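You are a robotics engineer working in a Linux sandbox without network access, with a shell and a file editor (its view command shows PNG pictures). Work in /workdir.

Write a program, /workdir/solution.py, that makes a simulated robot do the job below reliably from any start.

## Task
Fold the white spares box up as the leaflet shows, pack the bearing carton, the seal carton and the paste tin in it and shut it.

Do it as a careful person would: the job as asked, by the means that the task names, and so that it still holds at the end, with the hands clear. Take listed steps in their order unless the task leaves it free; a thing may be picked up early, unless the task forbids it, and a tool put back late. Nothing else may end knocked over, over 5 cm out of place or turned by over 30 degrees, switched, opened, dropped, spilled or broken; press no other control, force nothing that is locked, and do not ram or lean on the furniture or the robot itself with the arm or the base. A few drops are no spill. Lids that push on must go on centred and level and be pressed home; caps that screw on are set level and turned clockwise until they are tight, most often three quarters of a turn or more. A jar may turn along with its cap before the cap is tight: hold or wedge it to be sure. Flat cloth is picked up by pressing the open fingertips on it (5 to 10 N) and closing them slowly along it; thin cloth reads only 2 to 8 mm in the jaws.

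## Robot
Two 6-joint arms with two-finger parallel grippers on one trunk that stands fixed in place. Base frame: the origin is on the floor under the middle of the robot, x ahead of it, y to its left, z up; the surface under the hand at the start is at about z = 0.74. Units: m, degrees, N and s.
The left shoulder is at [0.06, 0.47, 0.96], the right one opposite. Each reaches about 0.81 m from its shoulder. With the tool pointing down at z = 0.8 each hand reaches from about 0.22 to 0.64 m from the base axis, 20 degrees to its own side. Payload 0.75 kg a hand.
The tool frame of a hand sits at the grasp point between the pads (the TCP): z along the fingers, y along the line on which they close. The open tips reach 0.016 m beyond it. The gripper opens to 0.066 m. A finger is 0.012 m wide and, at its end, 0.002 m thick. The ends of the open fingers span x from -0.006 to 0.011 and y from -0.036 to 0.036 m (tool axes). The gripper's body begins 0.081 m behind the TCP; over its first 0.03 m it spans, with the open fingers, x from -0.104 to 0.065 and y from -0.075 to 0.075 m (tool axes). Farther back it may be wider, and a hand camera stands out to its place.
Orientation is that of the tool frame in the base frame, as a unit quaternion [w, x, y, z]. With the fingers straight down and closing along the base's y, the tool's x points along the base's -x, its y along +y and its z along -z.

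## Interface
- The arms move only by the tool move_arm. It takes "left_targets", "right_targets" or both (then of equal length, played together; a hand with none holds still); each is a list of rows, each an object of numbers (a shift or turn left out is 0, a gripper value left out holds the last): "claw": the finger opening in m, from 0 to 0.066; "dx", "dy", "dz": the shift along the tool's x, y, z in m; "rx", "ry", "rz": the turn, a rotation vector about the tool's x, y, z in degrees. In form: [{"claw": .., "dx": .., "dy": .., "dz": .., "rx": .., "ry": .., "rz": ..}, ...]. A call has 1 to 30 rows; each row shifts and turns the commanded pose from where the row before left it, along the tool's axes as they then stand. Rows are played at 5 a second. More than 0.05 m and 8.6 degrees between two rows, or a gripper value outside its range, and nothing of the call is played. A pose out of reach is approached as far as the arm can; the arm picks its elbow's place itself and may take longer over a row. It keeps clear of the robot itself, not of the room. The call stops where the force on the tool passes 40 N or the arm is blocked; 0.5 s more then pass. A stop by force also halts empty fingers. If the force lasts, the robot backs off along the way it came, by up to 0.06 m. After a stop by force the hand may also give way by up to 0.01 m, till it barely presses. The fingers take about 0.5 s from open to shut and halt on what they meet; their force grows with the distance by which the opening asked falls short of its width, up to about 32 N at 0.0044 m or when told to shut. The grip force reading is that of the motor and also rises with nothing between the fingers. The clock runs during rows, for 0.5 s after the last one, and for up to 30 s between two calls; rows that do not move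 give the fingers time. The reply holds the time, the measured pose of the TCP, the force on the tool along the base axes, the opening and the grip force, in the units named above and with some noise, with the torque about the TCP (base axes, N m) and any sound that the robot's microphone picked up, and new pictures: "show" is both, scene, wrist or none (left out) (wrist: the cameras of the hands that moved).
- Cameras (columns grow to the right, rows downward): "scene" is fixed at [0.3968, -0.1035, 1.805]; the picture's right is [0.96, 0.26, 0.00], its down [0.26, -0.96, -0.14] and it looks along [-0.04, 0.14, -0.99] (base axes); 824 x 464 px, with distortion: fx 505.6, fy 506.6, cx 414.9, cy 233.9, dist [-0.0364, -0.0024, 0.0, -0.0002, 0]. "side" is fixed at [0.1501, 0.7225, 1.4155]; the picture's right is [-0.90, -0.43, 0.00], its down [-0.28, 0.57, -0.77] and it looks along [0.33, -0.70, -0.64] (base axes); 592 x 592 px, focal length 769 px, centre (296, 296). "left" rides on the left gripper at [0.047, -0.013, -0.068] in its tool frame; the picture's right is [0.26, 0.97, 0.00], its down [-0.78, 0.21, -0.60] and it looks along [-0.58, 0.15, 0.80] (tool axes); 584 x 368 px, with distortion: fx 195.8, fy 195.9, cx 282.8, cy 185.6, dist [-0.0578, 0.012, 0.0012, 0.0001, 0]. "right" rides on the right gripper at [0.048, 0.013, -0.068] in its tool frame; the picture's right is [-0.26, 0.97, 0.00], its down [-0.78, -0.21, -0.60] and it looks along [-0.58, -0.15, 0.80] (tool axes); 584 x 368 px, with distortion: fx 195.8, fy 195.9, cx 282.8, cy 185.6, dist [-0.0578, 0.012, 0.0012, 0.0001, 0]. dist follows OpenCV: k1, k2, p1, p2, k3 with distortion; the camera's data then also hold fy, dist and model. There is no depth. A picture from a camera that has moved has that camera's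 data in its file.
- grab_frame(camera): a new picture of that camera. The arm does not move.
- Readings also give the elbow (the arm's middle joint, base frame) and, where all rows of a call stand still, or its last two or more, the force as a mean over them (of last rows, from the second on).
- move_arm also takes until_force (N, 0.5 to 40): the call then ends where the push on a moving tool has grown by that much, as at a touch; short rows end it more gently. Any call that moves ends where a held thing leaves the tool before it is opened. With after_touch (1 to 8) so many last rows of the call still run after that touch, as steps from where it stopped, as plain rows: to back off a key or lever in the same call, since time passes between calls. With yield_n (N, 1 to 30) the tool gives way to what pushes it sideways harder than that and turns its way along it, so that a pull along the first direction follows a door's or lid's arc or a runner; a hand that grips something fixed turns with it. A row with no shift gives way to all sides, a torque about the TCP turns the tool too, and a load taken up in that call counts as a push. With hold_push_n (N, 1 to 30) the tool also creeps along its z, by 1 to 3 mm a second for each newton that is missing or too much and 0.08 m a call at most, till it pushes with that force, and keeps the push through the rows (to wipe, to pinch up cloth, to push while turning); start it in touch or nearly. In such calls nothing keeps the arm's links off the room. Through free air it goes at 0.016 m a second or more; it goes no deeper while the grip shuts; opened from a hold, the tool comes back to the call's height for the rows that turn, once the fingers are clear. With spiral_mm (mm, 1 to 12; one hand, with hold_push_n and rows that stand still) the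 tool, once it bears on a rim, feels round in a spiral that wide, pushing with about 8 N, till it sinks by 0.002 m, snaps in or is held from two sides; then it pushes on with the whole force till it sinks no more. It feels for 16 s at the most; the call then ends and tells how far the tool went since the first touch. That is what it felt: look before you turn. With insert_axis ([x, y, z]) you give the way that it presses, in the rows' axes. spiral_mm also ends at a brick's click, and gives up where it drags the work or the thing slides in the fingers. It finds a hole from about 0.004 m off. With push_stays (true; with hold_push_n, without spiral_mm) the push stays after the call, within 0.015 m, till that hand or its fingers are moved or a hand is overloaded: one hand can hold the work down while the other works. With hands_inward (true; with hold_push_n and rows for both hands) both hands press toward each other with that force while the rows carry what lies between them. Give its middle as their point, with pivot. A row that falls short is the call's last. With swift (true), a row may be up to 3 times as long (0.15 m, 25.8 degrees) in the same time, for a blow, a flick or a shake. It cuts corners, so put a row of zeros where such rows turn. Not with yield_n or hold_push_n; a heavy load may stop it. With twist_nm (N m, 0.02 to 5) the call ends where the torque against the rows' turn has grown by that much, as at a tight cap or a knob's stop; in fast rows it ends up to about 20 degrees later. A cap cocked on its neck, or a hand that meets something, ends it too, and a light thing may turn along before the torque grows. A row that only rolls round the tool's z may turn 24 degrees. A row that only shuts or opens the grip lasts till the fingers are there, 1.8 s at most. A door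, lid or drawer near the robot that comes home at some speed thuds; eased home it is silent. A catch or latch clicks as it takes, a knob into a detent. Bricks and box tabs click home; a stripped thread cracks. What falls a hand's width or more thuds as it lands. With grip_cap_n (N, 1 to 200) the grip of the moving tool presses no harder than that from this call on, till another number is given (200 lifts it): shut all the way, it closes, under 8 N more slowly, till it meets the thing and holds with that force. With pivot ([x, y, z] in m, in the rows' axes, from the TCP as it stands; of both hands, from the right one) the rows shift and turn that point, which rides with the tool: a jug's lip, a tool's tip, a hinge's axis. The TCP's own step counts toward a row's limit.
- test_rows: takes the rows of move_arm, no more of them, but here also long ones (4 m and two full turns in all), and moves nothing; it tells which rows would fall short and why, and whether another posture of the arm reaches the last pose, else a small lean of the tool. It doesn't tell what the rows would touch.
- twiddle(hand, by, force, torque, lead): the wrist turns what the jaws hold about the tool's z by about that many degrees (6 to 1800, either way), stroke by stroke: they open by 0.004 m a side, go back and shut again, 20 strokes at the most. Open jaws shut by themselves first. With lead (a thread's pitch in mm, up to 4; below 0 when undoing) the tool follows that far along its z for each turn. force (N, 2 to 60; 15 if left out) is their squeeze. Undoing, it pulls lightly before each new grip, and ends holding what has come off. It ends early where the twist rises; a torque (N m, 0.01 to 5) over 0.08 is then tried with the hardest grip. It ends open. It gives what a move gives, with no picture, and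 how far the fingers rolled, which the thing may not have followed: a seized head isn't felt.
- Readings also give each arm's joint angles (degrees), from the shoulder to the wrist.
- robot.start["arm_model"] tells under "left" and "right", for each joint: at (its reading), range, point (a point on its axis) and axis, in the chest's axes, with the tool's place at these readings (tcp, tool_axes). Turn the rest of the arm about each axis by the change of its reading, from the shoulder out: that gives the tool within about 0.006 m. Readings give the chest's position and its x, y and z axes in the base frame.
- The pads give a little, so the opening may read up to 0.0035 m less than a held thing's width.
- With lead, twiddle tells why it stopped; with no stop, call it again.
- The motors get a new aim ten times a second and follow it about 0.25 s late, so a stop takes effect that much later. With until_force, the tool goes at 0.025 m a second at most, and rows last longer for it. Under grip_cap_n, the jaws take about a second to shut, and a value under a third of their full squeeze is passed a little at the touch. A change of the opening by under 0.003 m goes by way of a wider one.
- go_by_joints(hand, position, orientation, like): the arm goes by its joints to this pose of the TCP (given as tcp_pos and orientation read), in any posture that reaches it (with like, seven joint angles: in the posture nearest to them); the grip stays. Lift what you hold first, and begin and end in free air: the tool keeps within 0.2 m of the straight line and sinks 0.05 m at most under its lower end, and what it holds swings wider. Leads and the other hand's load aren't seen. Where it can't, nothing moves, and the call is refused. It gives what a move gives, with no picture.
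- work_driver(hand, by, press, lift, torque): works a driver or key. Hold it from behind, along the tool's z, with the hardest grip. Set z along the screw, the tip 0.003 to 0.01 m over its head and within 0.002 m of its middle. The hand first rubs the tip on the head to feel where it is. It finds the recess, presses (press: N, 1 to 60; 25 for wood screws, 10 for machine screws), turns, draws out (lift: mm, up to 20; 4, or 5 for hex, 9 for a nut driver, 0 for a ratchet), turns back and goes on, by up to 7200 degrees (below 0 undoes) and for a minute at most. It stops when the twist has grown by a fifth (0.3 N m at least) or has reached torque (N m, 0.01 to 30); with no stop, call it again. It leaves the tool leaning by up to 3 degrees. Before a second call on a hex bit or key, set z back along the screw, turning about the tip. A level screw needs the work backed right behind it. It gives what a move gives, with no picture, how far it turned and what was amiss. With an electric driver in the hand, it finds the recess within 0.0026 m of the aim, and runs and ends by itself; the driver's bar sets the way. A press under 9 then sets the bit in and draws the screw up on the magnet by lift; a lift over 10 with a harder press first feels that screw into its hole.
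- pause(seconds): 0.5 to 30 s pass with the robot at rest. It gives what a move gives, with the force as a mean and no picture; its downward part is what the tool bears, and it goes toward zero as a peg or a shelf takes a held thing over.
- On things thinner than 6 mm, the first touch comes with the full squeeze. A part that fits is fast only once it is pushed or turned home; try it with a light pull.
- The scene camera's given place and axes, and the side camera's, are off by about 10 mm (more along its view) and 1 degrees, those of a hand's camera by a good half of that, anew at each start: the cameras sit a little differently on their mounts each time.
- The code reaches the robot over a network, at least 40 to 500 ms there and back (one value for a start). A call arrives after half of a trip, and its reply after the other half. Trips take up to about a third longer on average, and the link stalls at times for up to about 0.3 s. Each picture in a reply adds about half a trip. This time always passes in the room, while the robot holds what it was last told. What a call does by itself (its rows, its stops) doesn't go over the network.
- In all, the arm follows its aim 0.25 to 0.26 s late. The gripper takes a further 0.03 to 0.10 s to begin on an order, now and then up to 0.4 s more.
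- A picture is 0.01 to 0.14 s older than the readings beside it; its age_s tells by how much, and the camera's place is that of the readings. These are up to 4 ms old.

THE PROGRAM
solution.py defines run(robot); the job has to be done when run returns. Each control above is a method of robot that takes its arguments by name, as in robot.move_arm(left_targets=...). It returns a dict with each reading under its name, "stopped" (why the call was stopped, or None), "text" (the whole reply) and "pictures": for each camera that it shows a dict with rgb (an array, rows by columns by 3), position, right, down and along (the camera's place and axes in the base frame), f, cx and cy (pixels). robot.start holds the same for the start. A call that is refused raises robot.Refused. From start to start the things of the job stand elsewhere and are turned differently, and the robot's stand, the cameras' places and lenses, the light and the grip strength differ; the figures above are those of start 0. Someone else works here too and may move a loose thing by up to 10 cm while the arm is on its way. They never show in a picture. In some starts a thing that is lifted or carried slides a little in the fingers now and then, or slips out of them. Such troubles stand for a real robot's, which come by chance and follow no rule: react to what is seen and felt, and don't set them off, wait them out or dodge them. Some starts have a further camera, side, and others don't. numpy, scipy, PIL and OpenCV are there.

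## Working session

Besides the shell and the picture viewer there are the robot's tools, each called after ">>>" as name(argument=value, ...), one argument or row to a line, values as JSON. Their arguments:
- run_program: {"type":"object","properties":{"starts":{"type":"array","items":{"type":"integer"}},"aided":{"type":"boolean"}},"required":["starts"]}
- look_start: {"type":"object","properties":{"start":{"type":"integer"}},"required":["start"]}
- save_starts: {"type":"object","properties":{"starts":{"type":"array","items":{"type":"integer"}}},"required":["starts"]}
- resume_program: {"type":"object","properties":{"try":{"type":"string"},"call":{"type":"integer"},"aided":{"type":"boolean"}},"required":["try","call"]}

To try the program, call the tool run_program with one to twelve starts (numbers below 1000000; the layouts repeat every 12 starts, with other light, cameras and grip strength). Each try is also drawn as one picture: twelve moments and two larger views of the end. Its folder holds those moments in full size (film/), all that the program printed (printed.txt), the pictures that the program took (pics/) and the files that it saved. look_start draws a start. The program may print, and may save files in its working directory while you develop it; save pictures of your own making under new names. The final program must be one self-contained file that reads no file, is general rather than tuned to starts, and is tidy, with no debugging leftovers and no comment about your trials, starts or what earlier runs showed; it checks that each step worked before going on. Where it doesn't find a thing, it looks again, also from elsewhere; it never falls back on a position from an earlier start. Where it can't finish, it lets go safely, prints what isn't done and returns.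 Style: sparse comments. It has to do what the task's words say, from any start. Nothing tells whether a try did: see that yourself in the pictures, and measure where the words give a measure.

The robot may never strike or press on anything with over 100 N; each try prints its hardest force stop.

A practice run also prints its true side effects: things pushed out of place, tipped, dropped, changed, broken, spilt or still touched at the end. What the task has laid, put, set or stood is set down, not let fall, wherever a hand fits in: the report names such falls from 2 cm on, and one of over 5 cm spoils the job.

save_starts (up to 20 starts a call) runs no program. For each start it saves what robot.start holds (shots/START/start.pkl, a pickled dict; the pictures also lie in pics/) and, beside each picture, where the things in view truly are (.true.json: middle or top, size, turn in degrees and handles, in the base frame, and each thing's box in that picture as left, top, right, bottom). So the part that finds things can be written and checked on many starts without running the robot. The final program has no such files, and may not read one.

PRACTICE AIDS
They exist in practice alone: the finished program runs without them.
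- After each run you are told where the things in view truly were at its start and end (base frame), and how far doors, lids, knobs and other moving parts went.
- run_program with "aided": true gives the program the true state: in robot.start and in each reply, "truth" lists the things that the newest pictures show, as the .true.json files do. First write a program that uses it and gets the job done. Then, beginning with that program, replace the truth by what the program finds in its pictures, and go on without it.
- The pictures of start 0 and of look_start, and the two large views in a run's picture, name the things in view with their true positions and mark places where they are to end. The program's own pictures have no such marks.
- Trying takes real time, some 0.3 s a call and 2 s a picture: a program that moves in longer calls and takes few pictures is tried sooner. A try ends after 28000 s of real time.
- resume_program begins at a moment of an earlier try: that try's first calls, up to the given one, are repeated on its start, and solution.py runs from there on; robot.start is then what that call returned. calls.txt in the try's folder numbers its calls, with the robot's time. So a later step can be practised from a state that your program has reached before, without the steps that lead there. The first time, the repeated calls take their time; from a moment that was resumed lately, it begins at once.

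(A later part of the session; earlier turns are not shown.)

```bash
cd /workdir && cat src/d_move.py src/e_plan.py
```

```text
# ---------------------------------------------------------------- moving

def evenly(stations, pace):
    steps = []
    for a, b in zip(stations, stations[1:]):
        n = max(steps_between(a.pose, b.pose, pace, 3), int(abs(b.claw - a.claw) / .0031))
        steps += [a.toward(b, s).opened(a.claw + s * (b.claw - a.claw)) for s in np.arange(1, n + 1) / n]
    return steps


class Body:
    def __init__(self, robot):
        self.robot = robot
        self.left, self.right = self.arms = Arm('left'), Arm('right')
        self.clicks, self.carrying = 0, False
        self.note(robot.start)

    def note(self, reply):
        self.reply = reply
        self.clicks += sum(line.count('click') for line in reply['text'].split('\n') if line.startswith('heard'))
        for arm in self.arms:
            arm.read(reply)
        return reply

    def jump(self, arm, q):
        """Goes by joints; afterwards the commanded pose is known exactly."""
        T = forward(arm.hand, q - drag(q)[0])
        x, y, z, w = Rotation.from_matrix(T[:3, :3]).as_quat()
        like = np.degrees(q)
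        like[[0, 3, 5]] *= -SIDE[arm.hand]
        self.note(self.robot.go_by_joints(hand=arm.hand, position=T[:3, 3].tolist(),
                                          orientation=[float(v) for v in (w, x, y, z)],
                                          like=np.insert(like, 2, 0).tolist()))
        arm.command, arm.step = T, Step(arm.true(q), arm.claw)
        arm.way, arm.trim = np.zeros(6), np.zeros(6)

    def play(self, paths, **options):
        """paths: for each arm that moves, equally many steps."""
        poses = {arm: [arm.command] + arm.commands(steps) for arm, steps in paths.items()}
        aims = []
        for arm in paths:
            arm.at_rest = False
        for k in range(len(next(iter(paths.values())))):
            n = max(steps_between(p[k], p[k + 1], .04, 7.5) for p in poses.values())
            aims += [{arm: (blend(p[k], p[k + 1], i / n), paths[arm][k].claw) for arm, p in poses.items()}
                     for i in range(1, n + 1)]
        while aims:
            targets = {arm.hand + '_targets': [arm.row_to(*a[arm]) for a in aims[:30]] for arm in paths}
            stopped = self.note(self.robot.move_arm(**targets, **options))['stopped']
            if not stopped:
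                aims = aims[30:]
                continue
            for arm in paths:
                arm.command = forward(arm.hand, arm.q)
            if 'left the tool' not in stopped or self.carrying:
                for arm in paths:
                    arm.step, arm.way, arm.trim = Step(arm.tip, arm.claw), np.zeros(6), np.zeros(6)
                raise Stopped('an arm was ' + stopped)
            aims = aims[int(re.search(r'row (\d+)', stopped)[1]) - 1:]
            aims[:0] = [{arm: (blend(arm.command, T, s), claw) for arm, (T, claw) in aims[0].items()} for s in (.33, .67)]
            for arm in paths:
                arm.claw = -1

    def move(self, arm, stations, pace=.015, degrees=6, **options):
        """Straight lines through the stations."""
        steps = []
        for a, b in zip([arm.step] + stations, stations):
            n = steps_between(a.pose, b.pose, pace, degrees)
            steps += [a.toward(b, (k + 1) / n) for k in range(n)]
        self.play({arm: steps}, **options)

    def glide(self, arm, stations, pace=.004, **options):
        """As move, but the fingers open or shut evenly on the way."""
        self.play({arm: evenly([arm.step] + stations, pace)}, **options)

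    def track(self, arm, stations, pace=.004):
        """As glide, but bit by bit, making up for what the joints lag."""
        steps = evenly([arm.step] + stations, pace)
        for k in range(0, len(steps), 4):
            self.play({arm: steps[k:k + 4]})
            arm.make_up(.7)
        self.settle(arm, .002, 2)

    def swing(self, arm, q, claw):
        start = arm.joints(arm.step.pose)
        n = int(np.max(np.abs(q - start) / np.radians([4, 4, 5, 7, 7, 7]))) + 1
        self.play({arm: [Step(arm.true(start + (q - start) * (k + 1) / n), claw) for k in range(n)]})

    def settle(self, arm, within=.001, tries=3):
        for _ in range(tries):
            if norm((arm.tip - arm.step.pose)[:3, 3]) < within:
                break
            arm.make_up()
            self.play({arm: [arm.step]})

    def grip(self, arm, claw, **options):
        arm.claw, arm.step = claw, arm.step.opened(claw)
        self.note(self.robot.move_arm(**{arm.hand + '_targets': [{'claw': float(claw)}]}, **options))

    def look(self, camera):
        return Picture(self.robot.grab_frame(camera=camera)['pictures'][camera])


# ---------------------------------------------------------------- choosing ways

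class Plan(NamedTuple):
    cost: float
    steps: list
    detail: tuple = ()
    arm: Arm = None
    balls: np.ndarray = None


def parked(hand):
    return np.radians([-5 * SIDE[hand], -15, 112, 0, 83, 0])


def withdrawn(hand):
    return np.radians([25 * SIDE[hand], -42, 125, 0, 97, 0])


def bearing(arm, point):
    return np.degrees(np.arctan2(*(point[:2] - shoulder(arm.hand)[:2])[::-1]))


def corner(R, claw, finger, point, toward=-UP):
    """The step that brings the leading corner of a fingertip (-1, 1, or 0 for either) to a point."""
    corners = np.array([(x, m * claw / 2, 0) for x in (-.005, .005) for m in ((finger,) if finger else (1, -1))]) @ R.T
    behind = (corners @ toward).max() - corners @ toward
    weights = np.exp(-behind / .0005)
    lead = weights @ (corners + behind[:, None] * toward) / weights.sum()
    return Step(pose(R, point - lead), claw, spot=lead @ R)


def apart(way, stands):
    """For each stand of one arm's spheres, the gap to the other arm's spheres all along its way."""
    way, points = way.reshape(-1, len(RADII), 3), stands.reshape(-1, 3)
    gaps = np.min([(cdist(points, spheres) - RADII).min(1) for spheres in way], 0)
    return (gaps.reshape(stands.shape[:-1]) - RADII).min(-1)


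class Planner(Body):
    def other(self, arm):
        return self.left if arm is self.right else self.right

    def card(self, but=(), **angles):
        return slabs(self.place, {**self.angles, **angles}, but)

    def room(self):
        deck = pose(p=[-.12, 0, .735]), np.array([.3, .7, .1])
        return [deck] + self.table.boards + [i.block() for i in self.items if i.place is not None and i is not self.wanted]

    def rank(self, arm, plans, card, card_for_fingers=()):
        """Those of the plans that the arm can follow without hitting anything, the best first."""
        if not plans:
            return []
        q, centres = balls(arm, np.array([[s.pose for s in p.steps] for p in plans]),
                           np.array([[s.claw for s in p.steps] for p in plans]))
        slack = np.degrees(np.minimum(q - LOW, HIGH - q).min((1, 2)))
        bend = np.degrees(q[..., 4].min(1))
        leap = np.degrees(np.abs(np.diff(q, axis=1)).max((1, 2), initial=0))
        index = np.flatnonzero((slack > 0) & (bend > 14) & (leap < 70))
        centres = centres[index]
        hand, fingers = centres[..., FINGERS:, :], centres[..., :FINGERS, :]
        gap = np.min([(distance(centres, self.room()) - RADII).min((1, 2)) - .008,
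                      (hand[..., 2] - RADII[FINGERS:]).min((1, 2)) - TABLE - .004,
                      (distance(hand, card) - RADII[FINGERS:]).min((1, 2)),
                      (distance(fingers, card_for_fingers) - RADII[:FINGERS]).min((1, 2))], 0)
        cost = (np.array([plans[i].cost for i in index]) + 2 * np.maximum(0, 10 - slack[index])
                + np.maximum(0, 30 - bend[index]) + 1500 * np.maximum(0, .012 - gap))
        return [plans[index[k]]._replace(cost=cost[k], arm=arm, balls=centres[k]) for k in np.argsort(cost) if gap[k] > 0]

    def holds(self, arm, spots):
        """Ways to press shut fingers on one of the spots (x, y, cost) of the box frame."""
        plans = []
        for x, y, cost in spots:
            point = carry(on_table(self.place), [x * MM, y * MM, CARD])
            azimuth, cost = bearing(arm, point), cost + 3000 * max(0, .03 - self.table.inside([point])[0])
            for lean, skew, roll in product((8, 22, 35, 46), range(-90, 91, 30), range(-135, 136, 45)):
                step = corner(aim(azimuth + skew, lean, roll), 0., 0, point)
                plans.append(Plan(cost + .3 * lean + .02 * abs(roll), [step], (x, y, lean, skew, roll)))
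        return plans

    def choose(self, what, plans, card, spots=(), swept=(), arms=None):
        """The best plan for either arm; with spots, also a hold for the other hand that is out of its way."""
        found = []
        for arm in arms or self.arms:
            ranked = self.rank(arm, plans, card) if arm.ready else []
            if not spots:
                found += [(plan.cost, plan, None) for plan in ranked[:1]]
            elif ranked and self.other(arm).ready:
                walls = [s for s in self.card() + list(swept) if s[0][2, 3] > TABLE + CARD]
                holds = self.rank(self.other(arm), self.holds(self.other(arm), spots), walls, walls)
                for plan in ranked[:4] if holds else ():
                    gaps = apart(plan.balls, np.array([hold.balls for hold in holds]))
                    found += [(plan.cost + hold.cost + 1000 * max(0, .035 - gap), plan, hold)
                              for hold, gap in zip(holds, gaps) if gap > .015]
        if not found:
            raise OutOfReach(f'no arm can get at the {what}')
        return min(found, key=lambda f: f[0])[1:]

    def travel(self, arm, step):
        """Up, across by the joints and down to the step, as low as leaves room."""
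        blocks, other = self.room() + self.card(), self.other(arm)
        standing = balls(other, other.tip, other.opening)[1]
        best = None
        for height in TABLE + np.array([.085, .12, .16, .2, .25]):
            a, b = (s.raised(max(0, height - s.pose[2, 3])) for s in (arm.step.pressing(0), step))
            if best and not (arm.reaches(a.pose) and arm.reaches(b.pose)):
                break
            way = np.array([arm.true(q) for q in np.linspace(arm.joints(a.pose), arm.joints(b.pose), 25)])
            centres = balls(arm, way, np.full(len(way), WIDE))[1]
            gap = min((distance(centres, blocks) - RADII).min(), apart(centres, standing),
                      (centres[..., 2] - RADII).min() - TABLE - .025)
            if best is None or gap > best[0] + .002:
                best = gap, a, b
            if gap > .025:
                break
        _, a, b = best
        if a.pose[2, 3] > arm.step.pose[2, 3] + .003:
            self.move(arm, [a])
        self.swing(arm, arm.joints(b.pose), step.claw)
        if b.pose[2, 3] > step.pose[2, 3]:
            self.move(arm, [step], pace=.012)

    def park(self, arm):
        if not arm.at_rest:
            self.travel(arm, Step(arm.true(parked(arm.hand)), WIDE))
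            self.jump(arm, parked(arm.hand))
            arm.at_rest = True

    def withdraw(self):
        for arm in self.arms:
            self.park(arm)
            self.jump(arm, withdrawn(arm.hand))

    def back_off(self):
        """Lets go and draws both hands back along their fingers."""
        self.carrying, self.wanted = False, None
        for arm in sorted(self.arms, key=lambda a: norm(a.step.push)):
            for slant in (.5, 2, 0) if not arm.at_rest else ():
                step = Step(arm.tip, min(WIDE, arm.opening + .02 * (arm.opening > .001)))
                try:
                    away = step.shifted(.05 * unit(slant * UP - step.pose[:3, 2]))
                    self.move(arm, [step] * 3 + [away], pace=.008, grip_cap_n=200)
                    break
                except Stopped:
                    continue

    def press(self, hold, force):
        step = hold.steps[0]
        self.travel(hold.arm, step.raised(.012))
        self.peek(hold.arm)
        self.move(hold.arm, [step.raised(-.001), step.raised(-.001).pressing(force)], pace=.005)

    def release(self, arm):
        step = arm.step.pressing(0)
        self.move(arm, [step, step.raised(.004), step.raised(.03)])
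```

```bash
cd /workdir && cat src/f_fold.py src/g_lid.py
```

```text
# ---------------------------------------------------------------- folding

FLAP = {'side': 50.5, 'wing': 41.9, 'tuck': 42.5, 'inner': 51.5}
ALONG = {'side+': (-60, -30, 0, 30, 60), 'side-': (-60, -30, 0, 30, 60), 'wing-': (-10, 15, 40),
         'wing+': (10, -15, -40), 'tuck': (-45, 0, 45), 'inner': (-12, 0, 12)}
SIDES = ('side-', 'side+')
HALF = CARD / MM / 2
LEANS = range(-40, 41, 10)


def heading(degrees):
    return np.array([np.cos(np.radians(degrees)), np.sin(np.radians(degrees))])


def outside(radius, angle):
    """A point on a flap's outer face, in the cross section of its crease."""
    return radius * heading(angle) + HALF * heading(angle - 90)


def moment(angle, rest):
    return .0058 * np.clip(angle - rest, 0, 9 + .4 * angle)


class Section(NamedTuple):
    """A cross section of a crease, and how a hand stands in it. Lengths in mm, outward and up from the crease."""
    hinge: np.ndarray
    along: float
    lean: float
    roll: float

    @property
    def cost(self):
        return .3 * abs(self.lean) + .015 * self.lean ** 2 + .05 * abs(self.along)

    def step(self, point, tilt, opening=0, finger=0, push=(0, 0)):
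        """The inner (-1) or outer (1) fingertip at the point, the hand tilted in over the parent panel."""
        R = self.hinge[:3, :3]
        hand = rot('y', -np.radians(tilt)) @ rot('x', np.radians(self.lean)) @ axes(-UP, [self.roll, 0, 0])
        at = carry(self.hinge, np.array([point[0], self.along, point[1]]) * MM)
        return corner(R @ hand, opening * MM, finger * self.roll, at)._replace(push=R @ [push[0], 0, push[1]])


def span(length, foot, tilt, angle):
    """The opening at which the outer finger meets a flap while the inner one stands `foot` inside the crease."""
    inner = np.array([-foot, HALF + 2 * heading(tilt)[1]])
    if angle - tilt > 85:
        return (HALF - inner @ heading(angle - 90)) / heading(angle - tilt)[1]
    return (outside(length, angle) - inner) @ heading(tilt - 5)


def pinch_path(length, rest, top, goal):
    """Where the inner finger stands, and the tilts, openings and angles of a flap that is pinched and tilted up."""
    first = -3.2 if rest < 35 else 5
    foot = min(8 if rest < 1 else 44, 62 - span(length, 0, first, rest))
    tilts = np.linspace(first, top, 5)
    across = length * heading(rest - first)[1] + foot * (heading(tilts)[1] - heading(first)[1])
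    angles = tilts + np.degrees(np.arcsin(np.minimum(across / length, .93)))
    last = goal if rest > 55 else min(goal, top + 84) if rest > 25 else angles[-1]
    return foot, [(t, span(length, foot, t, a), a) for t, a in zip(np.r_[tilts, top], np.r_[angles, last])]


def stroke_steps(section, length, rest, goal, tilt):
    """The outer finger's pad hooks a flap's edge and takes it up; then its tip lays it over."""
    def at(angle, back=(0, 0)):
        bite = min(np.interp(angle, [100, 150], [14, 9]), outside(length, angle)[1] - 1)
        point = outside(length - 1.5, angle) - bite * heading(max(angle, 85 + tilt)) + back
        extra = np.interp(angle, [135, 160], [0, .35])
        force = (.85 * moment(angle, rest) + extra) / ((length - bite * (angle > 90)) * MM)
        push = force * (heading(angle + 90) if angle > 90 else heading(180) / heading(angle)[1])
        return section.step(point, tilt, np.interp(angle, [80, 150], [66, 16]), 1, push)

    return [at(rest, (7, 25)), at(rest, (7, 0))] + [at(a) for a in np.linspace(rest, goal, 13)]


class Folder(Planner):
    def hinge(self, name):
        H = on_table(self.place) @ crease(name)
        return H @ pose(p=[-.00325, 0, 0]) if name == 'inner' else H

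    def rest(self, name):
        return self.angles.get(name, 0) + (self.angles.get('top', 0) if name == 'inner' else 0)

    def sections(self, name, alongs=None):
        return [Section(self.hinge(name), *way) for way in product(alongs or ALONG[name], LEANS, (1, -1))]

    def pinch(self, name, goal=172):
        """One finger holds the blank down beside the crease, the other takes the flap up by its edge."""
        length, rest, plans = FLAP[name.strip('+-')], self.rest(name), []
        flat = rest < 4
        for top in (40, 33, 26) if rest > 55 else (33, 26) if flat else (47, 40, 33, 26):
            foot, path = pinch_path(length, rest, top, goal)
            plans += [Plan(s.cost - top, [s.step((-foot, HALF), t, o, -1) for t, o, _ in path], (s, foot, path))
                      for s in self.sections(name)]
        plan, _ = self.choose(name, plans, self.card(family(name)))
        arm, (section, foot, path) = plan.arm, plan.detail
        self.trace(name, arm, section[1:], foot, path[-1])

        def at(tilt, opening, up=-1, force=17, inward=0):
            return section.step((-foot, HALF + up), tilt, opening, -1, (-inward, -force))

        def nip(tilt, opening, squeeze=8 if flat else 5):
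            return at(tilt, opening, force=force, inward=4).opened((opening - squeeze) * MM)

        first, width, _ = path[0]
        wide, force = min(66, width + 4), 17
        self.travel(arm, at(first, wide, 12 + length * heading(rest)[1], 0))
        self.peek(arm)
        self.move(arm, [at(first, wide, force=0), at(first, wide)], pace=.005)
        self.move(arm, [nip(first, width).pressing(17)] * 4 + [nip(first, width)] * 2, grip_cap_n=12 if flat else 7)
        self.trace(name, arm)
        for k in range(4):
            (t0, o0, _), (t1, o1, _) = path[k:k + 2]
            force -= np.clip(norm(arm.force) - 28, 0, 3)
            n = int(max((t1 - t0) / (1 if flat else 2), (o0 - o1) / 2)) + 1
            self.move(arm, [nip(t, o) for t, o in np.linspace((t0, o0), (t1, o1), n + 1)[1:]])
            self.trace(name, arm)
        top, last, _ = path[-1]
        if last + 3 < arm.opening / MM < span(length, foot, top, top + 52):
            self.move(arm, [nip(top, o, 2.5) for o in np.arange(last, arm.opening / MM, 3.05)[::-1]], grip_cap_n=200)
            self.trace(name, arm)
        self.glide(arm, [at(t, min(66, o + 2), 0, 9, 1) for t, o, _ in path[4:0:-1]] + [at(first, 66, 4, 0)],
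                   pace=.008, grip_cap_n=200)

    def stroke(self, name, goal):
        """Lays a side over, so far that it springs back to upright, while the other hand holds the floor."""
        length, rest = FLAP['side'], self.rest(name)
        plans = [Plan(s.cost + abs(tilt), stroke_steps(s, length, rest, goal, tilt), (s, tilt))
                 for s in self.sections(name) for tilt in (0, -12)]
        away = -np.sign(PANELS[name][1][0])
        spots = [(away * x, y, .1 * x) for x in (0, 40) for y in (-60, 0, 60)]
        plan, hold = self.choose(name, plans, self.card(family(name)), spots, self.card(**{name: 150}))
        arm, steps = plan.arm, plan.steps
        self.trace(name, arm, plan.detail[0][1:], plan.detail[1], hold.detail)
        self.press(hold, 16)
        self.travel(arm, steps[0])
        self.peek(arm)
        for k in range(1, 15, 2):
            self.glide(arm, steps[k:k + 2], pace=.005)
            self.trace(name, arm)
        for _ in range(4):
            short = arm.tip[2, 3] - arm.step.pose[2, 3]
            if short < .001 or norm(arm.force) > 31:
                break
            self.move(arm, [arm.step._replace(push=arm.step.push - min(5, 1 + short / MM) * UP)])
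            self.trace(name, arm)
        self.move(arm, [s.pressing(0) for s in steps[:6:-1] + [steps[7].raised(.04)]], pace=.01)
        self.release(hold.arm)

    def fold_ear(self, name):
        """Grips an ear from above and turns it about its crease while the other hand holds the blank."""
        side, rest = PANELS[name][0], self.rest(name)

        def at(angle, azimuth, lean, roll):
            ear = folded(self.place, {side: self.rest(side), name: angle})[name] @ crease(name)
            R = aim(azimuth, lean, 0) @ aim(azimuth, 0, 0).T @ axes(-UP, roll * ear[:3, 2])
            return Step(pose(R, ear[:3, 3] + .05 * ear[:3, 0] + .009 * UP), 0.)

        ways = [(*lean, roll) for lean in [(0, 0)] + list(product((-50, 50), (4, 8, 12))) for roll in (1, -1)]
        plans = [Plan(3 * way[1] - goal, [at(a, *way) for a in np.linspace(rest, goal, 13)], (way, goal))
                 for way, goal in product(ways, (169, min(168, rest + 120)))]
        end = -np.sign(PANELS[name][1][1])
        spots = [(x, end * y, .1 * y) for x in (-40, 0, 40) for y in (45, 110)[:1 if self.rest('front') > 8 and end > 0 else 2]]
        plan, hold = self.choose(name, plans, self.card(), spots)
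        arm, steps, (way, goal) = plan.arm, plan.steps, plan.detail
        self.trace(name, arm, way, goal, hold.detail)
        self.press(hold, 14)
        self.travel(arm, steps[0].opened(.04))
        self.settle(arm, .002, 2)
        self.glide(arm, [steps[0]] * 3)
        for k in (1, 5, 9):
            self.move(arm, steps[k:k + 4])
            self.trace(name, arm)
        self.move(arm, steps[-1:] * 8 + [at(a, *way) for a in np.linspace(goal, min(.6 * goal, 91), 7)])
        self.glide(arm, [arm.step.opened(.035)] * 3)
        self.move(arm, [arm.step.raised(.045)])
        self.release(hold.arm)

    def roll_front(self):
        """Raises the front wall from below, rolls the inner wall over the ears and nips it till its tabs click."""
        def steps(s):
            under = [s.step((116, 30), -36)] + [s.step(r * heading(a) + [HALF, 0], tilt, push=f * heading(a + 90)) for r, a, tilt, f in (
                (114, -.5, -36, 0), (101, 0, -36, 0), (92, 15, -38, 1), (78, 30, -44, 1), (58, 42, -48, 2), (40, 56, -48, 2), (36, 70, -48, 3), (38, 82, -48, 4))]
            over = [s.step(point, tilt, opening, -1, push) for point, tilt, opening, push in (
                ((7, 54), -48, 20, (-4, 0)), ((-3, 72), -50, 32, (-3, 0)), ((-16, 79), -50, 44, (-3, 0)), ((-29, 68), -42, 46, (-2, -3)),
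                ((-35, 53), -25, 44, (-2, -4)), ((-36, 38), -8, 41, (-1, -5)), ((-32, 23), -4, 35, (0, -7)),
                ((-24, 12), -2, 27, (0, -7)), ((-7, 11), 0, 8.5, (0, -5)))]
            return under + over

        plans = [Plan(s.cost, steps(s), s) for s in self.sections('front', (-25, -35)) if s.roll > 0]
        swept = self.card(front=90, top=45, inner=45)
        spots = [(x, y, .4 * abs(x - 30) - .3 * y) for x in (-30, 0, 15, 30, 45) for y in (-50, -40, -30, -20)]
        plan, hold = self.choose('front wall', plans, self.card(family('front')), spots, swept)
        arm, self.clicks = plan.arm, 0
        self.trace('front', arm, plan.detail[1:], hold.detail)
        self.press(hold, 17)
        self.travel(arm, plan.steps[0])
        self.peek(arm)
        for k in range(1, 18, 4):
            self.glide(arm, plan.steps[k:k + 4])
            self.trace('front', arm, full=True)
        self.grip(arm, .0085)
        self.release(hold.arm)
        self.press_top(arm, hold.arm)
        self.move(arm, [arm.step.pressing(0).opened(.03)] * 3 + [arm.step.pressing(0).opened(.03).raised(.06)])

    def press_top(self, nipper, arm):
        """Presses on the top of the nipped front wall, which sinks its tabs into their slots."""
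        B = on_table(self.place)
        x, y, _ = carry(inv(B), nipper.tip[:3, 3]) + [0, nipper.opening / 2 - .0065, 0]
        standing, plans = balls(nipper, nipper.tip, nipper.opening)[1], []
        for along, lean, roll in product((-.07, -.055, .055, .07), range(-50, 51, 5), (90, -90)):
            step = corner(B[:3, :3] @ aim(0, lean, roll), 0., 0, carry(B, [along, y, .055]))
            gap = apart(balls(arm, np.array([step.pose, step.raised(.04).pose]), [0, 0])[1], standing)
            if gap > .012:
                plans.append(Plan(.3 * abs(lean) + 1000 * max(0, .035 - gap), [step], (along * 1000, lean, roll)))
        plans = self.rank(arm, plans, self.card(front=90, top=90, inner=90))
        if not plans:
            raise OutOfReach('no hand can press on the front wall')
        plan = plans[0]
        step = plan.steps[0]
        self.trace('top', arm, plan.detail, x * 1000, y * 1000)
        self.travel(arm, step.raised(.03).shifted(-.1 * B[:3, 1]))
        self.move(arm, [step.raised(.03), step.raised(.01)])
        self.settle(arm)
        self.trace('top', nipper, full=True)
        for force in (0, 8, 14, 19, 24):
            self.move(arm, [step.pressing(force)] * 2, pace=.004)
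            self.trace('top', arm, full=True)
            if self.clicks > 1 or norm(arm.force) > 32:
                break
        self.grip(nipper, 0.)
        self.trace('top', nipper, full=True)
        self.release(arm)
        self.move(arm, [arm.step.shifted(-.1 * B[:3, 1])])

    def slide(self, place):
        """Takes the blank to another place by a side that stands up."""
        motions = [blend(on_table(self.place), on_table(place), s) @ inv(on_table(self.place)) for s in np.linspace(0, 1, 7)]
        plans = []
        for name in SIDES:
            rest = self.rest(name)
            for s in self.sections(name) if rest > 50 else ():
                step = s.step(33 * heading(rest), .8 * (rest - 90))
                plans.append(Plan(s.cost - rest, [step._replace(pose=M @ step.pose) for M in motions], s))
        plan, _ = self.choose('box', plans, [])
        arm, first, last = plan.arm, plan.steps[0], plan.steps[-1]
        self.trace('slide', arm, plan.detail[1:], place * [1000, 1000, 57.3])
        self.travel(arm, first.opened(.045).shifted(-.035 * first.pose[:3, 2]))
        self.peek(arm)
        self.move(arm, [first.opened(.045)])
        self.glide(arm, [first, first, first.raised(.002)])
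        self.move(arm, [s.raised(.002) for s in plan.steps], pace=.006, degrees=2)
        self.settle(arm, .002, 2)
        self.trace('slide', arm)
        self.move(arm, [last] + [last.opened(.045)] * 3 + [last.opened(.045).shifted(-.04 * last.pose[:3, 2])])


# ---------------------------------------------------------------- the lid

def on_lid(back, lid, radius):
    return 51.5 * heading(back) + outside(radius, back + lid)


class Closer(Folder):
    def clamp(self):
        """Holds the tray by its finished front wall."""
        plan, _ = self.choose('front wall', [Plan(s.cost, [s.step((-3.3, 33), -8)]) for s in self.sections('front', (0,))],
                              self.card(), arms=[self.left])
        step = plan.steps[0]
        self.travel(self.left, step.opened(.045).raised(.035))
        self.peek(self.left)
        self.move(self.left, [step.opened(.045)])
        self.glide(self.left, [step] * 3 + [step.pressing(8)])

    def unclamp(self):
        step = self.left.step.pressing(0)
        self.move(self.left, [step] + [step.opened(.04)] * 3 + [step.opened(.04).raised(.04)])

    def lift_lid(self):
        """Turns the lid up by a wing, so that it springs back to well above the table."""
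        def at(angle):
            return folded(self.place, {'lid': angle})['lid']

        plans, rest = [], self.rest('lid') + self.rest('back')
        for m, lean, roll in product((1, -1), (30, 38, 46), (1, -1)):
            inward = np.radians(self.rest('wing+' if m > 0 else 'wing-') - 87)
            grip = pose(rot('x', np.radians(lean)) @ rot('y', -m * inward) @ axes(-UP, [roll, 0, 0]), [m * (.084 - .025 * inward), -.21, .026])
            plans.append(Plan(0, [Step(at(a) @ grip, 0.) for a in np.linspace(rest, 64, 7)] + [Step(at(32) @ grip, 0.)], (m, lean, roll)))
        plan, _ = self.choose('lid', plans, self.card(), arms=[self.right])
        arm, steps = plan.arm, plan.steps
        self.trace('lid', arm, plan.detail)
        self.clamp()
        self.travel(arm, steps[0].opened(.04))
        self.glide(arm, [steps[0]] * 3)
        self.move(arm, steps[:7], pace=.006)
        self.trace('lid', arm, full=True)
        self.move(arm, steps[5:3:-1] + steps[7:], pace=.006)
        self.glide(arm, [arm.step.opened(.03)] * 3)
        self.move(arm, [arm.step.shifted(-.05 * arm.step.pose[:3, 2])])
        self.angles['lid'] = 25
        self.unclamp()

    def raise_back(self):
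        """Gets under the lid, stands it up, and goes on down to the back wall and raises that."""
        def steps(s):
            first = self.rest('back') + self.rest('lid')
            under = min(50, (on_lid(0, first, 152.5)[1] - 4) / heading(65)[1]) * heading(65)
            edge = [on_lid(.12 * (a - first), a - .12 * (a - first), 152.5) - under for a in np.linspace(first, 65, 4)]
            lid = [(point, 0, 0) for point in [edge[0] + [55, 0]] + edge + [on_lid(9, 68, 70)]]
            wall = [(r * heading(a) + [HALF, 0], f, a) for r, a, f in ((72, 32, 1), (58, 42, 2), (40, 56, 2), (36, 70, 3), (38, 88, 5))]
            return [s.step(point, -48, push=f * heading(a + 90)) for point, f, a in lid + wall]

        plans = [Plan(s.cost, steps(s), s) for s in self.sections('back', (0,))]
        plan, _ = self.choose('back wall', plans, self.card(family('back')), arms=[self.right])
        arm, steps = plan.arm, plan.steps
        self.trace('lid', arm, plan.detail[1:])
        self.clamp()
        self.travel(arm, steps[0])
        for k in range(1, 11, 2):
            self.move(arm, steps[k:k + 2], pace=.006)
            self.trace('lid', arm, full=True)
        self.move(arm, [s.pressing(0) for s in steps[:-5:-1]] + [plan.detail.step((170, 45), -48)], pace=.008)
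        self.angles.update(back=30, lid=32)
        self.unclamp()

    def shut(self):
        """One hand backs the front wall, then steers the tuck in. The other holds the back wall up and takes the lid over."""
        def over(m):
            B = on_table(self.place)
            return [corner(B[:3, :3] @ aim(azimuth, lean, 90 * (m - 1) - roll), .062, m, carry(B, np.array([0, -83 - back, z]) * MM),
                           B[:3, 1])._replace(push=push * B[:3, 1] - down * UP)
                    for back, z, azimuth, lean, roll, push, down in (
                (130, 41, 72, 50, 0, 0, 0), (45, 41, 72, 50, 0, 0, 0), (12, 41, 72, 50, 0, 3, 0), (0, 41, 72, 50, 0, 6, 0),
                (0, 41, 72, 52, 35, 6, 0), (0, 40, 90, 52, 90, 6, 0), (0, 40, 90, 31, 90, 5, 0), (3, 40, 90, 31, 90, 0, 0),
                (2, 40, 90, 23, 90, 4, 2), (1, 40, 90, 17, 90, 5, 5), (0, 40, 90, 13, 90, 4, 10))]

        def steer(s):
            return [s.step(point, -40, push=push) for point, push in (
                ((15, 40), (0, 0)), ((2, 40), (0, 0)), ((20, 45), (0, 0)), ((20, 80), (0, 0)), ((4, 72), (0, 0)), ((-13, 57), (-4, 0)))]

        plan, _ = self.choose('lid', [Plan(0, over(m), (0, m)) for m in (1, -1)], self.card(family('back')))
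        stop, _ = self.choose('front wall', [Plan(s.cost, steer(s), s) for s in self.sections('front', (0,))], self.card())
        self.trace('lid', plan.arm, plan.detail[1:], stop.detail[1:])
        self.travel(stop.arm, stop.steps[0])
        self.move(stop.arm, stop.steps[1:2], pace=.004)
        arm = plan.arm
        self.travel(arm, plan.steps[0])
        self.move(arm, plan.steps[1:2])
        for part in (plan.steps[2:4], plan.steps[4:6], plan.steps[6:8]):
            self.track(arm, part)
            self.trace('lid', arm, full=True)
        self.move(stop.arm, stop.steps[2:5], pace=.005)
        self.trace('lid', stop.arm, full=True)
        self.peek(stop.arm)
        self.track(stop.arm, stop.steps[5:], pace=.003)
        self.trace('lid', stop.arm, full=True)
        for step in plan.steps[8:10]:
            self.track(arm, [step])
            self.trace('lid', arm, full=True)
        self.move(stop.arm, stop.steps[3:4])
        self.trace('lid', stop.arm, full=True)
        self.glide(arm, plan.steps[10:], pace=.005)
        self.trace('lid', arm, full=True)
        self.release(arm)
        self.move(arm, [arm.step.shifted(on_table(self.place)[:3, :3] @ [0, -.06, .06])])
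```

```bash
cd /workdir && cat src/h_pack.py src/j_job.py
```

```text
# ---------------------------------------------------------------- the spares

BERTHS = {'bearing carton': (37, 22), 'seal carton': (-35, 19), 'paste tin': (0, -36)}


class Packer(Closer):
    def view(self, point, arms=None, skew=0, card=None):
        """A picture of a point from the camera of the hand that gets there best."""
        found, card = [], card or self.card()
        for arm in arms or [a for a in self.arms if a.ready]:
            plans = []
            for lean, height, more in product((0, 10, 20), (.075, .1, .14, .2), (-30, -15, 0, 15, 30)):
                azimuth = bearing(arm, point) + skew + more
                back = (TABLE + height + .084 - point[2]) * np.tan(np.radians(47 + .6 * lean)) - .045
                step = Step(pose(aim(azimuth, lean, 0), np.r_[point[:2] - back * heading(azimuth), TABLE + height]), 0.)
                plans.append(Plan(.5 * lean + 300 * height + .3 * abs(more) + 100 * norm(point - shoulder(arm.hand)), [step]))
            found += self.rank(arm, plans, card, [(T, half + .015) for T, half in card])[:1]
        if not found:
            raise OutOfReach('no hand camera can get near enough')
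        plan = min(found, key=lambda p: p.cost)
        self.park(self.other(plan.arm))
        self.travel(plan.arm, plan.steps[0])
        return self.glance(plan.arm)

    def glance(self, arm):
        self.play({arm: [arm.step]})
        picture = self.look(arm.hand)
        picture.pose, picture.hand = arm.tip @ arm.eye(), (arm.tip, arm.opening)
        return picture

    def scene(self):
        picture = self.look('scene')
        picture.pose = self.scene_pose
        return picture

    def in_box(self, place):
        x, y, _ = carry(inv(on_table(self.place)), np.r_[place[:2], TABLE]) / MM
        return abs(x) < 75 and -70 < y < 65

    def spot(self, item, picture, middle, reach):
        score, place = item.sight(picture, self.table, middle, reach, on_card=False)
        if cv2.pointPolygonTest(np.float32(blank_outline(self.place)[:, :2]), tuple(map(float, middle[:2])), True) > -reach:
            other, there = item.sight(picture, self.table, middle, reach, on_card=True)
            if other > score:
                score, place = other, there
        self.trace('see', None, item.name, score, place)
        if score > .62:
            item.place, item.packed = place, self.in_box(place)
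        return score > .62

    def find(self, item):
        """Looks for a spare where it was last seen, then all over the table."""
        def close_look(place, reach):
            try:
                return self.spot(item, self.view(np.r_[place[:2], TABLE + .02]), place, reach)
            except OutOfReach:
                return False

        if item.place is not None and close_look(item.place, .11):
            return
        self.withdraw()
        if self.spot(item, self.scene(), self.place, .6) and close_look(item.place, .05):
            return
        for y in (0, .3, .15, -.2, -.45):
            for x in (-.08, .12):
                if close_look(carry(on_table(self.place), [x, y, 0]), .13) and close_look(item.place, .04):
                    return
        item.place = None
        raise Failed(f'the {item.name} is nowhere to be seen')

    def ways_to_take(self, item, goals, level):
        """The best grasp together with the best of the goals (x, y, yaw, cost)."""
        grasps = []
        for more, lean, roll in product(range(0, 360, 20 if item.is_round else 180), range(0, 41, 8), (0, 180)):
            R = aim(np.degrees(item.place[2]) + more, lean, roll)
            tip = np.r_[item.place[:2] + .007 * R[:2, 2], TABLE + CARD * item.packed + .0035 + .005 * heading(lean)[1]]
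            grasps.append(Plan(.3 * lean, [Step(pose(R, tip), min(WIDE, item.size[1] + .024))]))
        found, card = [], self.card()
        walls = [s for s in card if s[0][2, 3] > TABLE + CARD]
        for arm in self.arms:
            plans = []
            for grasp in self.rank(arm, grasps, card, walls)[:16] if arm.ready else ():
                for *goal, cost in goals:
                    T = pose(p=level * UP) @ on_table(goal) @ inv(on_table(item.place)) @ grasp.steps[0].pose
                    plans.append(Plan(grasp.cost + cost + abs(wrap(goal[2] - item.place[2])), [Step(T, item.size[1] + .011)],
                                      (grasp.steps[0], np.array(goal))))
            found += self.rank(arm, plans, card, walls)[:1]
        if not found:
            raise OutOfReach(f'no arm can take the {item.name} there')
        plan = min(found, key=lambda p: p.cost)
        return plan.arm, plan.detail[0], plan.steps[0], plan.detail[1]

    def ferry(self, arm, item, end):
        """Carries a spare straight across, no higher than it has to."""
        start, blocks = arm.step, self.room() + self.card()
        foot = carry(inv(start.pose) @ on_table(item.place), np.r_[item.ring(), item.ring(.5)])
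        a, b = arm.joints(start.pose), arm.joints(end.pose)
        n = int(max(norm((end.pose - start.pose)[:3, 3]) / .008, np.abs(b - a).max() / .08)) + 2
        way = [Step(pose(arm.true(a + s * (b - a))[:3, :3], blend(start.pose, end.pose, s)[:3, 3]), 0.) for s in np.linspace(0, 1, n)]

        def gap(step):
            spheres = balls(arm, step.pose, item.size[1])[1]
            return min((distance(spheres, blocks) - RADII).min() + .012, distance(carry(step.pose, foot), blocks).min())

        def lift(step):
            return next((h + .01 for h in np.arange(.08, .01, -.01) if gap(step.raised(h)) < .014), .02)

        lifts = np.array([lift(step) for step in way])
        self.move(arm, [step.raised(lifts[max(0, k - 3):k + 4].max()) for k, step in enumerate(way)], pace=.009)

    def take(self, item, goals, level=0.):
        self.find(item)
        self.wanted = item
        arm, grasp, end, goal = self.ways_to_take(item, goals, level)
        self.trace(item.name, arm, item.place * [1000, 1000, 57.3], goal * [1000, 1000, 57.3], np.degrees(np.arccos(-grasp.pose[2, 2])))
        self.park(self.other(arm))
        self.travel(arm, grasp.raised(.035))
        was = item.place
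        if not self.spot(item, self.glance(arm), was, .03) or norm((item.place - was)[:2]) > .008 or (
                not item.is_round and abs(np.sin(item.place[2] - was[2])) > .15):
            raise Stopped(f'the {item.name} is not where it was')
        grasp = grasp.shifted(np.r_[(item.place - was)[:2], 0])
        self.track(arm, [grasp])
        self.grip(arm, 0., grip_cap_n=200)
        self.trace(item.name, arm)
        if abs(arm.opening - item.size[1] + .001) > .005:
            raise Stopped(f'the {item.name} is not in the fingers')
        self.carrying = True
        try:
            self.ferry(arm, item, end)
            if arm.opening < item.size[1] - .008:
                raise Stopped(f'the {item.name} slipped out')
            self.track(arm, [end.opened(0.).raised(-.001)], pace=.005)
        except Stopped:
            if arm.opening > item.size[1] - .008:
                self.set_down(arm)
            item.place = np.r_[arm.tip[:2, 3], 0]
            raise
        self.trace(item.name, arm)
        self.carrying, self.wanted, item.place = False, None, goal
        self.grip(arm, end.claw)
        self.move(arm, [end.raised(.08)], pace=.008)

    def set_down(self, arm):
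        self.carrying = False
        try:
            self.move(arm, [Step(arm.tip, 0.).raised(TABLE + .005 - arm.tip[2, 3])], pace=.005, until_force=15)
        except Stopped:
            pass

    def pack(self, item):
        B, (x, y) = on_table(self.place), BERTHS[item.name]
        goals = [(*carry(B, np.array([x + dx, y + dy, 0]) * MM)[:2], self.place[2] + np.radians(yaw), np.hypot(dx, dy))
                 for dx, dy, yaw in product((-5, 0, 5), (-5, 0, 5), range(0, 360, 20 if item.is_round else 90))]
        self.take(item, goals, CARD)
        self.find(item)


# ---------------------------------------------------------------- the job

# Where the box lies best for the arms (x, y, yaw), and how far from there will do.
FOR_SIDES = (.41, -.035, 3), (.06, .07, 20)
FOR_EARS = (.382, -.025, 3), (.016, .022, 9)
FOR_FRONT = (.415, -.035, 3), (.022, .026, 8)
FOR_FAR_WING = (.42, -.035, 2), (.045, .05, 12)
FOR_NEAR_WING = (.425, -.03, 8), (.03, .05, 7)
FOR_LID = (.415, -.02, 1), (.025, .035, 7)
MUST_BEAR = np.array([(-70, -60, 0), (-70, 40, 0), (70, 60, 0), (0, 145, 0), (-70, -260, 0)]) * MM
FINGER_ROOM = np.array([(5, 225, 0), (30, 225, 0), (55, 225, 0), (0, -375, 0)]
                       + [(x, y, 0) for x in (-150, 150) for y in (-230, -200, -60, -30, 0, 30, 60)]) * MM
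VIEWS = {'left': [(0, 120, 130, 10, 0, -50), (90, 110, 50, 15, 40, 0), (-70, 110, 60, 20, -50, -90), (-60, -60, 50, 40, 0, -130),
                  (80, -60, 50, 40, 0, 30), (60, 60, 70, 30, -30, 100), (-30, 150, 40, 5, 0, 40)],
         'right': [(0, -150, 130, 10, 0, -50), (90, -260, 50, 15, 40, 0), (-70, -250, 60, 20, -50, -90), (-60, 60, 50, 40, 0, -130),
                   (80, 60, 50, 40, 0, 30), (80, -110, 60, 25, -40, 100), (-60, -110, 40, 5, 0, 40)]}


class Job(Packer):
    def __init__(self, robot):
        super().__init__(robot)
        self.items, self.wanted, self.angles = spares(), None, {}

    def survey(self):
        for arm in self.arms:
            self.jump(arm, withdrawn(arm.hand))
            arm.at_rest = True
        picture = self.look('scene')
        place, score = find_blank(picture)
        self.place, share = fit_blank(picture, place, (8, 6, 4, 4))
        B = on_table(self.place)
        self.scene_pose, _ = fit_camera(picture, carry(B, EDGE_POINTS), EDGE_ALONG @ B[:3, :3].T, picture.given,
                                        (6, 4, 2, 2), (.012, .012))
        self.trace('see', None, 'blank %.2f' % share, score, self.place)
        picture.pose = self.scene_pose
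        self.take_stock(picture)
        for arm in self.arms:
            if norm(self.place[:2] - shoulder(arm.hand)[:2]) < .72:
                self.calibrate(arm)
        self.anchor()
        self.take_stock(picture)

    def take_stock(self, picture):
        self.table = Tabletop(picture, self.place)
        for item in self.items:
            if self.spot(item, picture, self.place, .6):
                self.table.forget(item)

    def anchor(self):
        """Shifts the frame that the scene camera set so that it agrees with the arms."""
        bases = [arm.errors[9:11] for arm in self.arms if arm.ready]
        shift = np.mean(bases, 0)
        for xy in bases + [self.place[:2], self.scene_pose[:2, 3]]:
            xy -= shift

    def calibrate(self, arm):
        """Learns from views of the blank where the fingertips and the hand's camera truly are."""
        B, s = on_table(self.place), SIDE[arm.hand]
        flat = np.all([m * EDGE_POINTS[:, 0] < .087 for m, name in zip((-1, 1), SIDES) if self.rest(name) > 2]
                      + [EDGE_POINTS[:, 2] > 0], 0) | (EDGE_POINTS[:, 1] < -.138)
        points, along = carry(B, EDGE_POINTS[flat]), EDGE_ALONG[flat] @ B[:3, :3].T
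        card = [(T, half + .02) for T, half in self.card()]
        views, finger_views = [], []
        for x, y, z, lean, skew, roll in VIEWS[arm.hand]:
            plans = []
            for more, inward, up in product(range(lean, 51, 5), (1, .6, .2), (0, 25, 50)):
                p = carry(B, np.array([x * inward, y, z + up]) * MM)
                step = Step(pose(aim(bearing(arm, p) + s * skew, more, s * (roll + skew)), p), WIDE)
                plans.append(Plan(more - 30 * inward + up, [step]))
            for plan in self.rank(arm, plans, card, card)[:1]:
                self.travel(arm, plan.steps[0])
                self.move(arm, plan.steps * 2)
                picture = self.look(arm.hand)
                if arm.mount is None:
                    arm.mount = inv(forward(arm.hand, arm.q) @ TIP) @ picture.given
                wide = (30, 20, 12) if len(views) < 3 else (14,)
                _, fingers = fit_camera(picture, *finger_edges(arm.opening), arm.eye(), wide + (8, 4, 2), (.01, .01), True)
                _, found = fit_camera(picture, points, along, arm.tip @ arm.eye(), wide + (8, 5, 3, 2))
                if len(fingers[0]) > 30:
                    finger_views.append((picture, fingers))
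                if len(found[0]) > 60:
                    views.append((picture, arm.q, found))
                    misfit = fit_arm(arm, views, finger_views)
                    self.trace('cal', None, '%s %d %d' % (arm.hand, len(fingers[0]), len(found[0])), misfit)
        if len(views) < 4:
            raise Failed(f'the {arm.hand} hand cannot see the blank well enough')
        arm.ready = True
        self.park(arm)

    def rim(self):
        frames = folded((0, 0, 0), self.angles)
        outlines = [carry(frames[name], np.pad(outline, ((0, 0), (0, 1))) * MM) for name, (*_, outline) in PANELS.items()]
        return np.concatenate([np.linspace(o, np.roll(o, 1, 0), 4, endpoint=False).reshape(-1, 3) for o in outlines]) * [1, 1, 0]

    def in_the_way(self, points):
        """For each spare, whether it is too near to any of the points (second last axis)."""
        return np.array([distance(points + .005 * UP, [item.block()]).min(-1) < .014 if item.place is not None and not item.packed
                         else np.zeros(points.shape[:-2], bool) for item in self.items])

    def best_place(self, bench):
        """Near the bench, with the box well on the table and clear of all that stands there."""
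        (x, y, yaw), slack = bench
        offsets = np.array(list(product(np.arange(-.06, .061, .01), np.arange(-.06, .061, .01), range(-15, 16, 3))))
        places = (offsets + [x, y, yaw]) * [1, 1, np.pi / 180]
        frames = np.array([on_table(p) for p in places])

        def spread(points):
            return points @ np.swapaxes(frames[:, :3, :3], 1, 2) + frames[:, None, :3, 3]

        around = spread(np.r_[self.rim(), FINGER_ROOM])
        cost = (((offsets / slack) ** 2).sum(1) + .4 * self.in_the_way(around).sum(0)
                + (np.maximum(0, .012 - self.table.inside(spread(MUST_BEAR)).min(1)) / .008) ** 2
                + (np.maximum(0, .012 - self.table.clear(around).min(1)) / .005) ** 2)
        return places[np.argmin(cost)]

    def clear_away(self, item, way):
        benches = [np.array(bench[0]) * [1, 1, np.pi / 180] for bench in (FOR_EARS, FOR_FRONT, FOR_NEAR_WING, FOR_LID)]
        used = np.any([covered(cells(blank_outline(p))) for p in list(way) + benches], 0)
        for p in benches:
            for u, v in np.int32(cells(carry(on_table(p), FINGER_ROOM))):
                used[v, u] = True
        spots = np.array([(x, y, TABLE + .01) for x, y in product(XS[::4], YS[::4]) if x > .25])
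        others = [i.block() for i in self.items if i is not item and i.place is not None]
        room = np.min([read_map(away_from(used), spots) - .045, self.table.inside(spots) - .04,
                       self.table.clear(spots) - .04, distance(spots, others + self.table.boards) - .045], 0)
        reach = np.min([norm(spots[:, :2] - shoulder(arm.hand)[:2], axis=1) for arm in self.arms if arm.ready], 0)
        cost = 30 * norm(spots[:, :2] - item.place[:2], axis=1) + 600 * np.maximum(0, .025 - room) + 200 * np.maximum(0, reach - .56)
        goals = [(*spots[k, :2], item.place[2] + yaw, cost[k]) for k in np.argsort(np.where(room > 0, cost, np.inf))[:60] if room[k] > 0
                 for yaw in np.radians(range(0, 360, 30))]
        self.take(item, goals)
        self.find(item)

    def achieve(self, what, done, act, parts=(), bench=None, tries=4):
        """Acts and looks, again and again, till a step is done."""
        why = ''
        for _ in range(tries):
            if done():
                return
            if bench:
                self.bring(bench)
            try:
                act()
            except (Stopped, OutOfReach) as trouble:
                why = f' ({trouble})'
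                self.trace('see', None, 'TROUBLE ' + what + why, 0)
                self.back_off()
                if bench and isinstance(trouble, OutOfReach):
                    bench = bench[0], np.array(bench[1]) / 2.5
            self.locate(*parts)
        if not done():
            raise Failed(what + why)

    def bring(self, bench):
        place = self.best_place(bench)

        def there():
            return norm((self.place - place) * [1, 1, 180 / np.pi] / np.maximum(bench[1], [.012, .012, 3]), np.inf) < 1

        way = np.linspace(self.place, self.place if there() else place, 16)
        points = np.concatenate([carry(on_table(p), self.rim()) for p in way[2:]] + [carry(on_table(way[-1]), FINGER_ROOM)])
        for k, item in enumerate(self.items):
            self.achieve(f'the {item.name} is in the way', lambda: not self.in_the_way(points)[k], lambda: self.clear_away(item, way))
        if not there():
            name = max(SIDES, key=self.rest) if max(map(self.rest, SIDES)) > 8 else SIDES[int(self.place[0] < .38)]
            self.achieve('no side is up', lambda: self.rest(name) > 52, lambda: self.pinch(name), [name], tries=8)
            self.achieve('the box is not within reach', there, lambda: self.slide(place))

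    def fold_sides(self):
        self.bring(FOR_SIDES)
        if not all(arm.ready for arm in self.arms):
            for arm in self.arms:
                self.calibrate(arm)
        for name in SIDES[::-1]:
            goals = iter((162, 165, 168, 168))
            self.achieve('a side is flat', lambda: self.rest(name) > 11, lambda: self.pinch(name), [name], FOR_SIDES, 6)
            self.achieve('a side is not up', lambda: self.rest(name) > 82, lambda: self.stroke(name, next(goals)), family(name), FOR_SIDES)

    def fold_ears(self):
        for name in ('front ear+', 'front ear-', 'back ear+', 'back ear-'):
            self.achieve('an ear is not in', lambda: self.rest(name) > (80 if 'front' in name else 87), lambda: self.fold_ear(name),
                         [name], FOR_EARS, 6)

    def fold_front(self):
        self.achieve('the inner wall is flat', lambda: self.rest('inner') > 3.5, lambda: self.pinch('inner'), ['inner'], FOR_FRONT, 5)
        self.achieve('the front wall is not locked', lambda: self.rest('front') > 84 and (self.clicks > 1 or self.rest('inner') > 174),
                     self.roll_front, family('front'), FOR_FRONT)

    def fold_lid(self):
        for name, bench in (('wing+', FOR_FAR_WING), ('wing-', FOR_NEAR_WING)):
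            self.achieve('a lid wing is not up', lambda: self.rest(name) > 91, lambda: self.pinch(name), [name], bench, 12)
        self.achieve('the lid flap is not up', lambda: self.rest('tuck') > 55, lambda: self.pinch('tuck', 124), ['tuck'], FOR_LID, 8)

    def pack_all(self):
        for item in self.items[::-1]:
            self.achieve(f'the {item.name} is not packed', lambda: item.packed, lambda: self.pack(item), bench=FOR_LID, tries=6)

    def close(self):
        parts = ['back', 'lid']
        self.achieve('the lid is flat', lambda: self.rest('back') + self.rest('lid') > 10, self.lift_lid, parts, FOR_LID)
        self.achieve('the back wall is flat', lambda: self.rest('back') > 22, self.raise_back, parts, FOR_LID)
        self.achieve('the lid is not shut', lambda: self.rest('back') > 84 and self.rest('back') + self.rest('lid') > 176,
                     self.shut, parts, FOR_LID)
```

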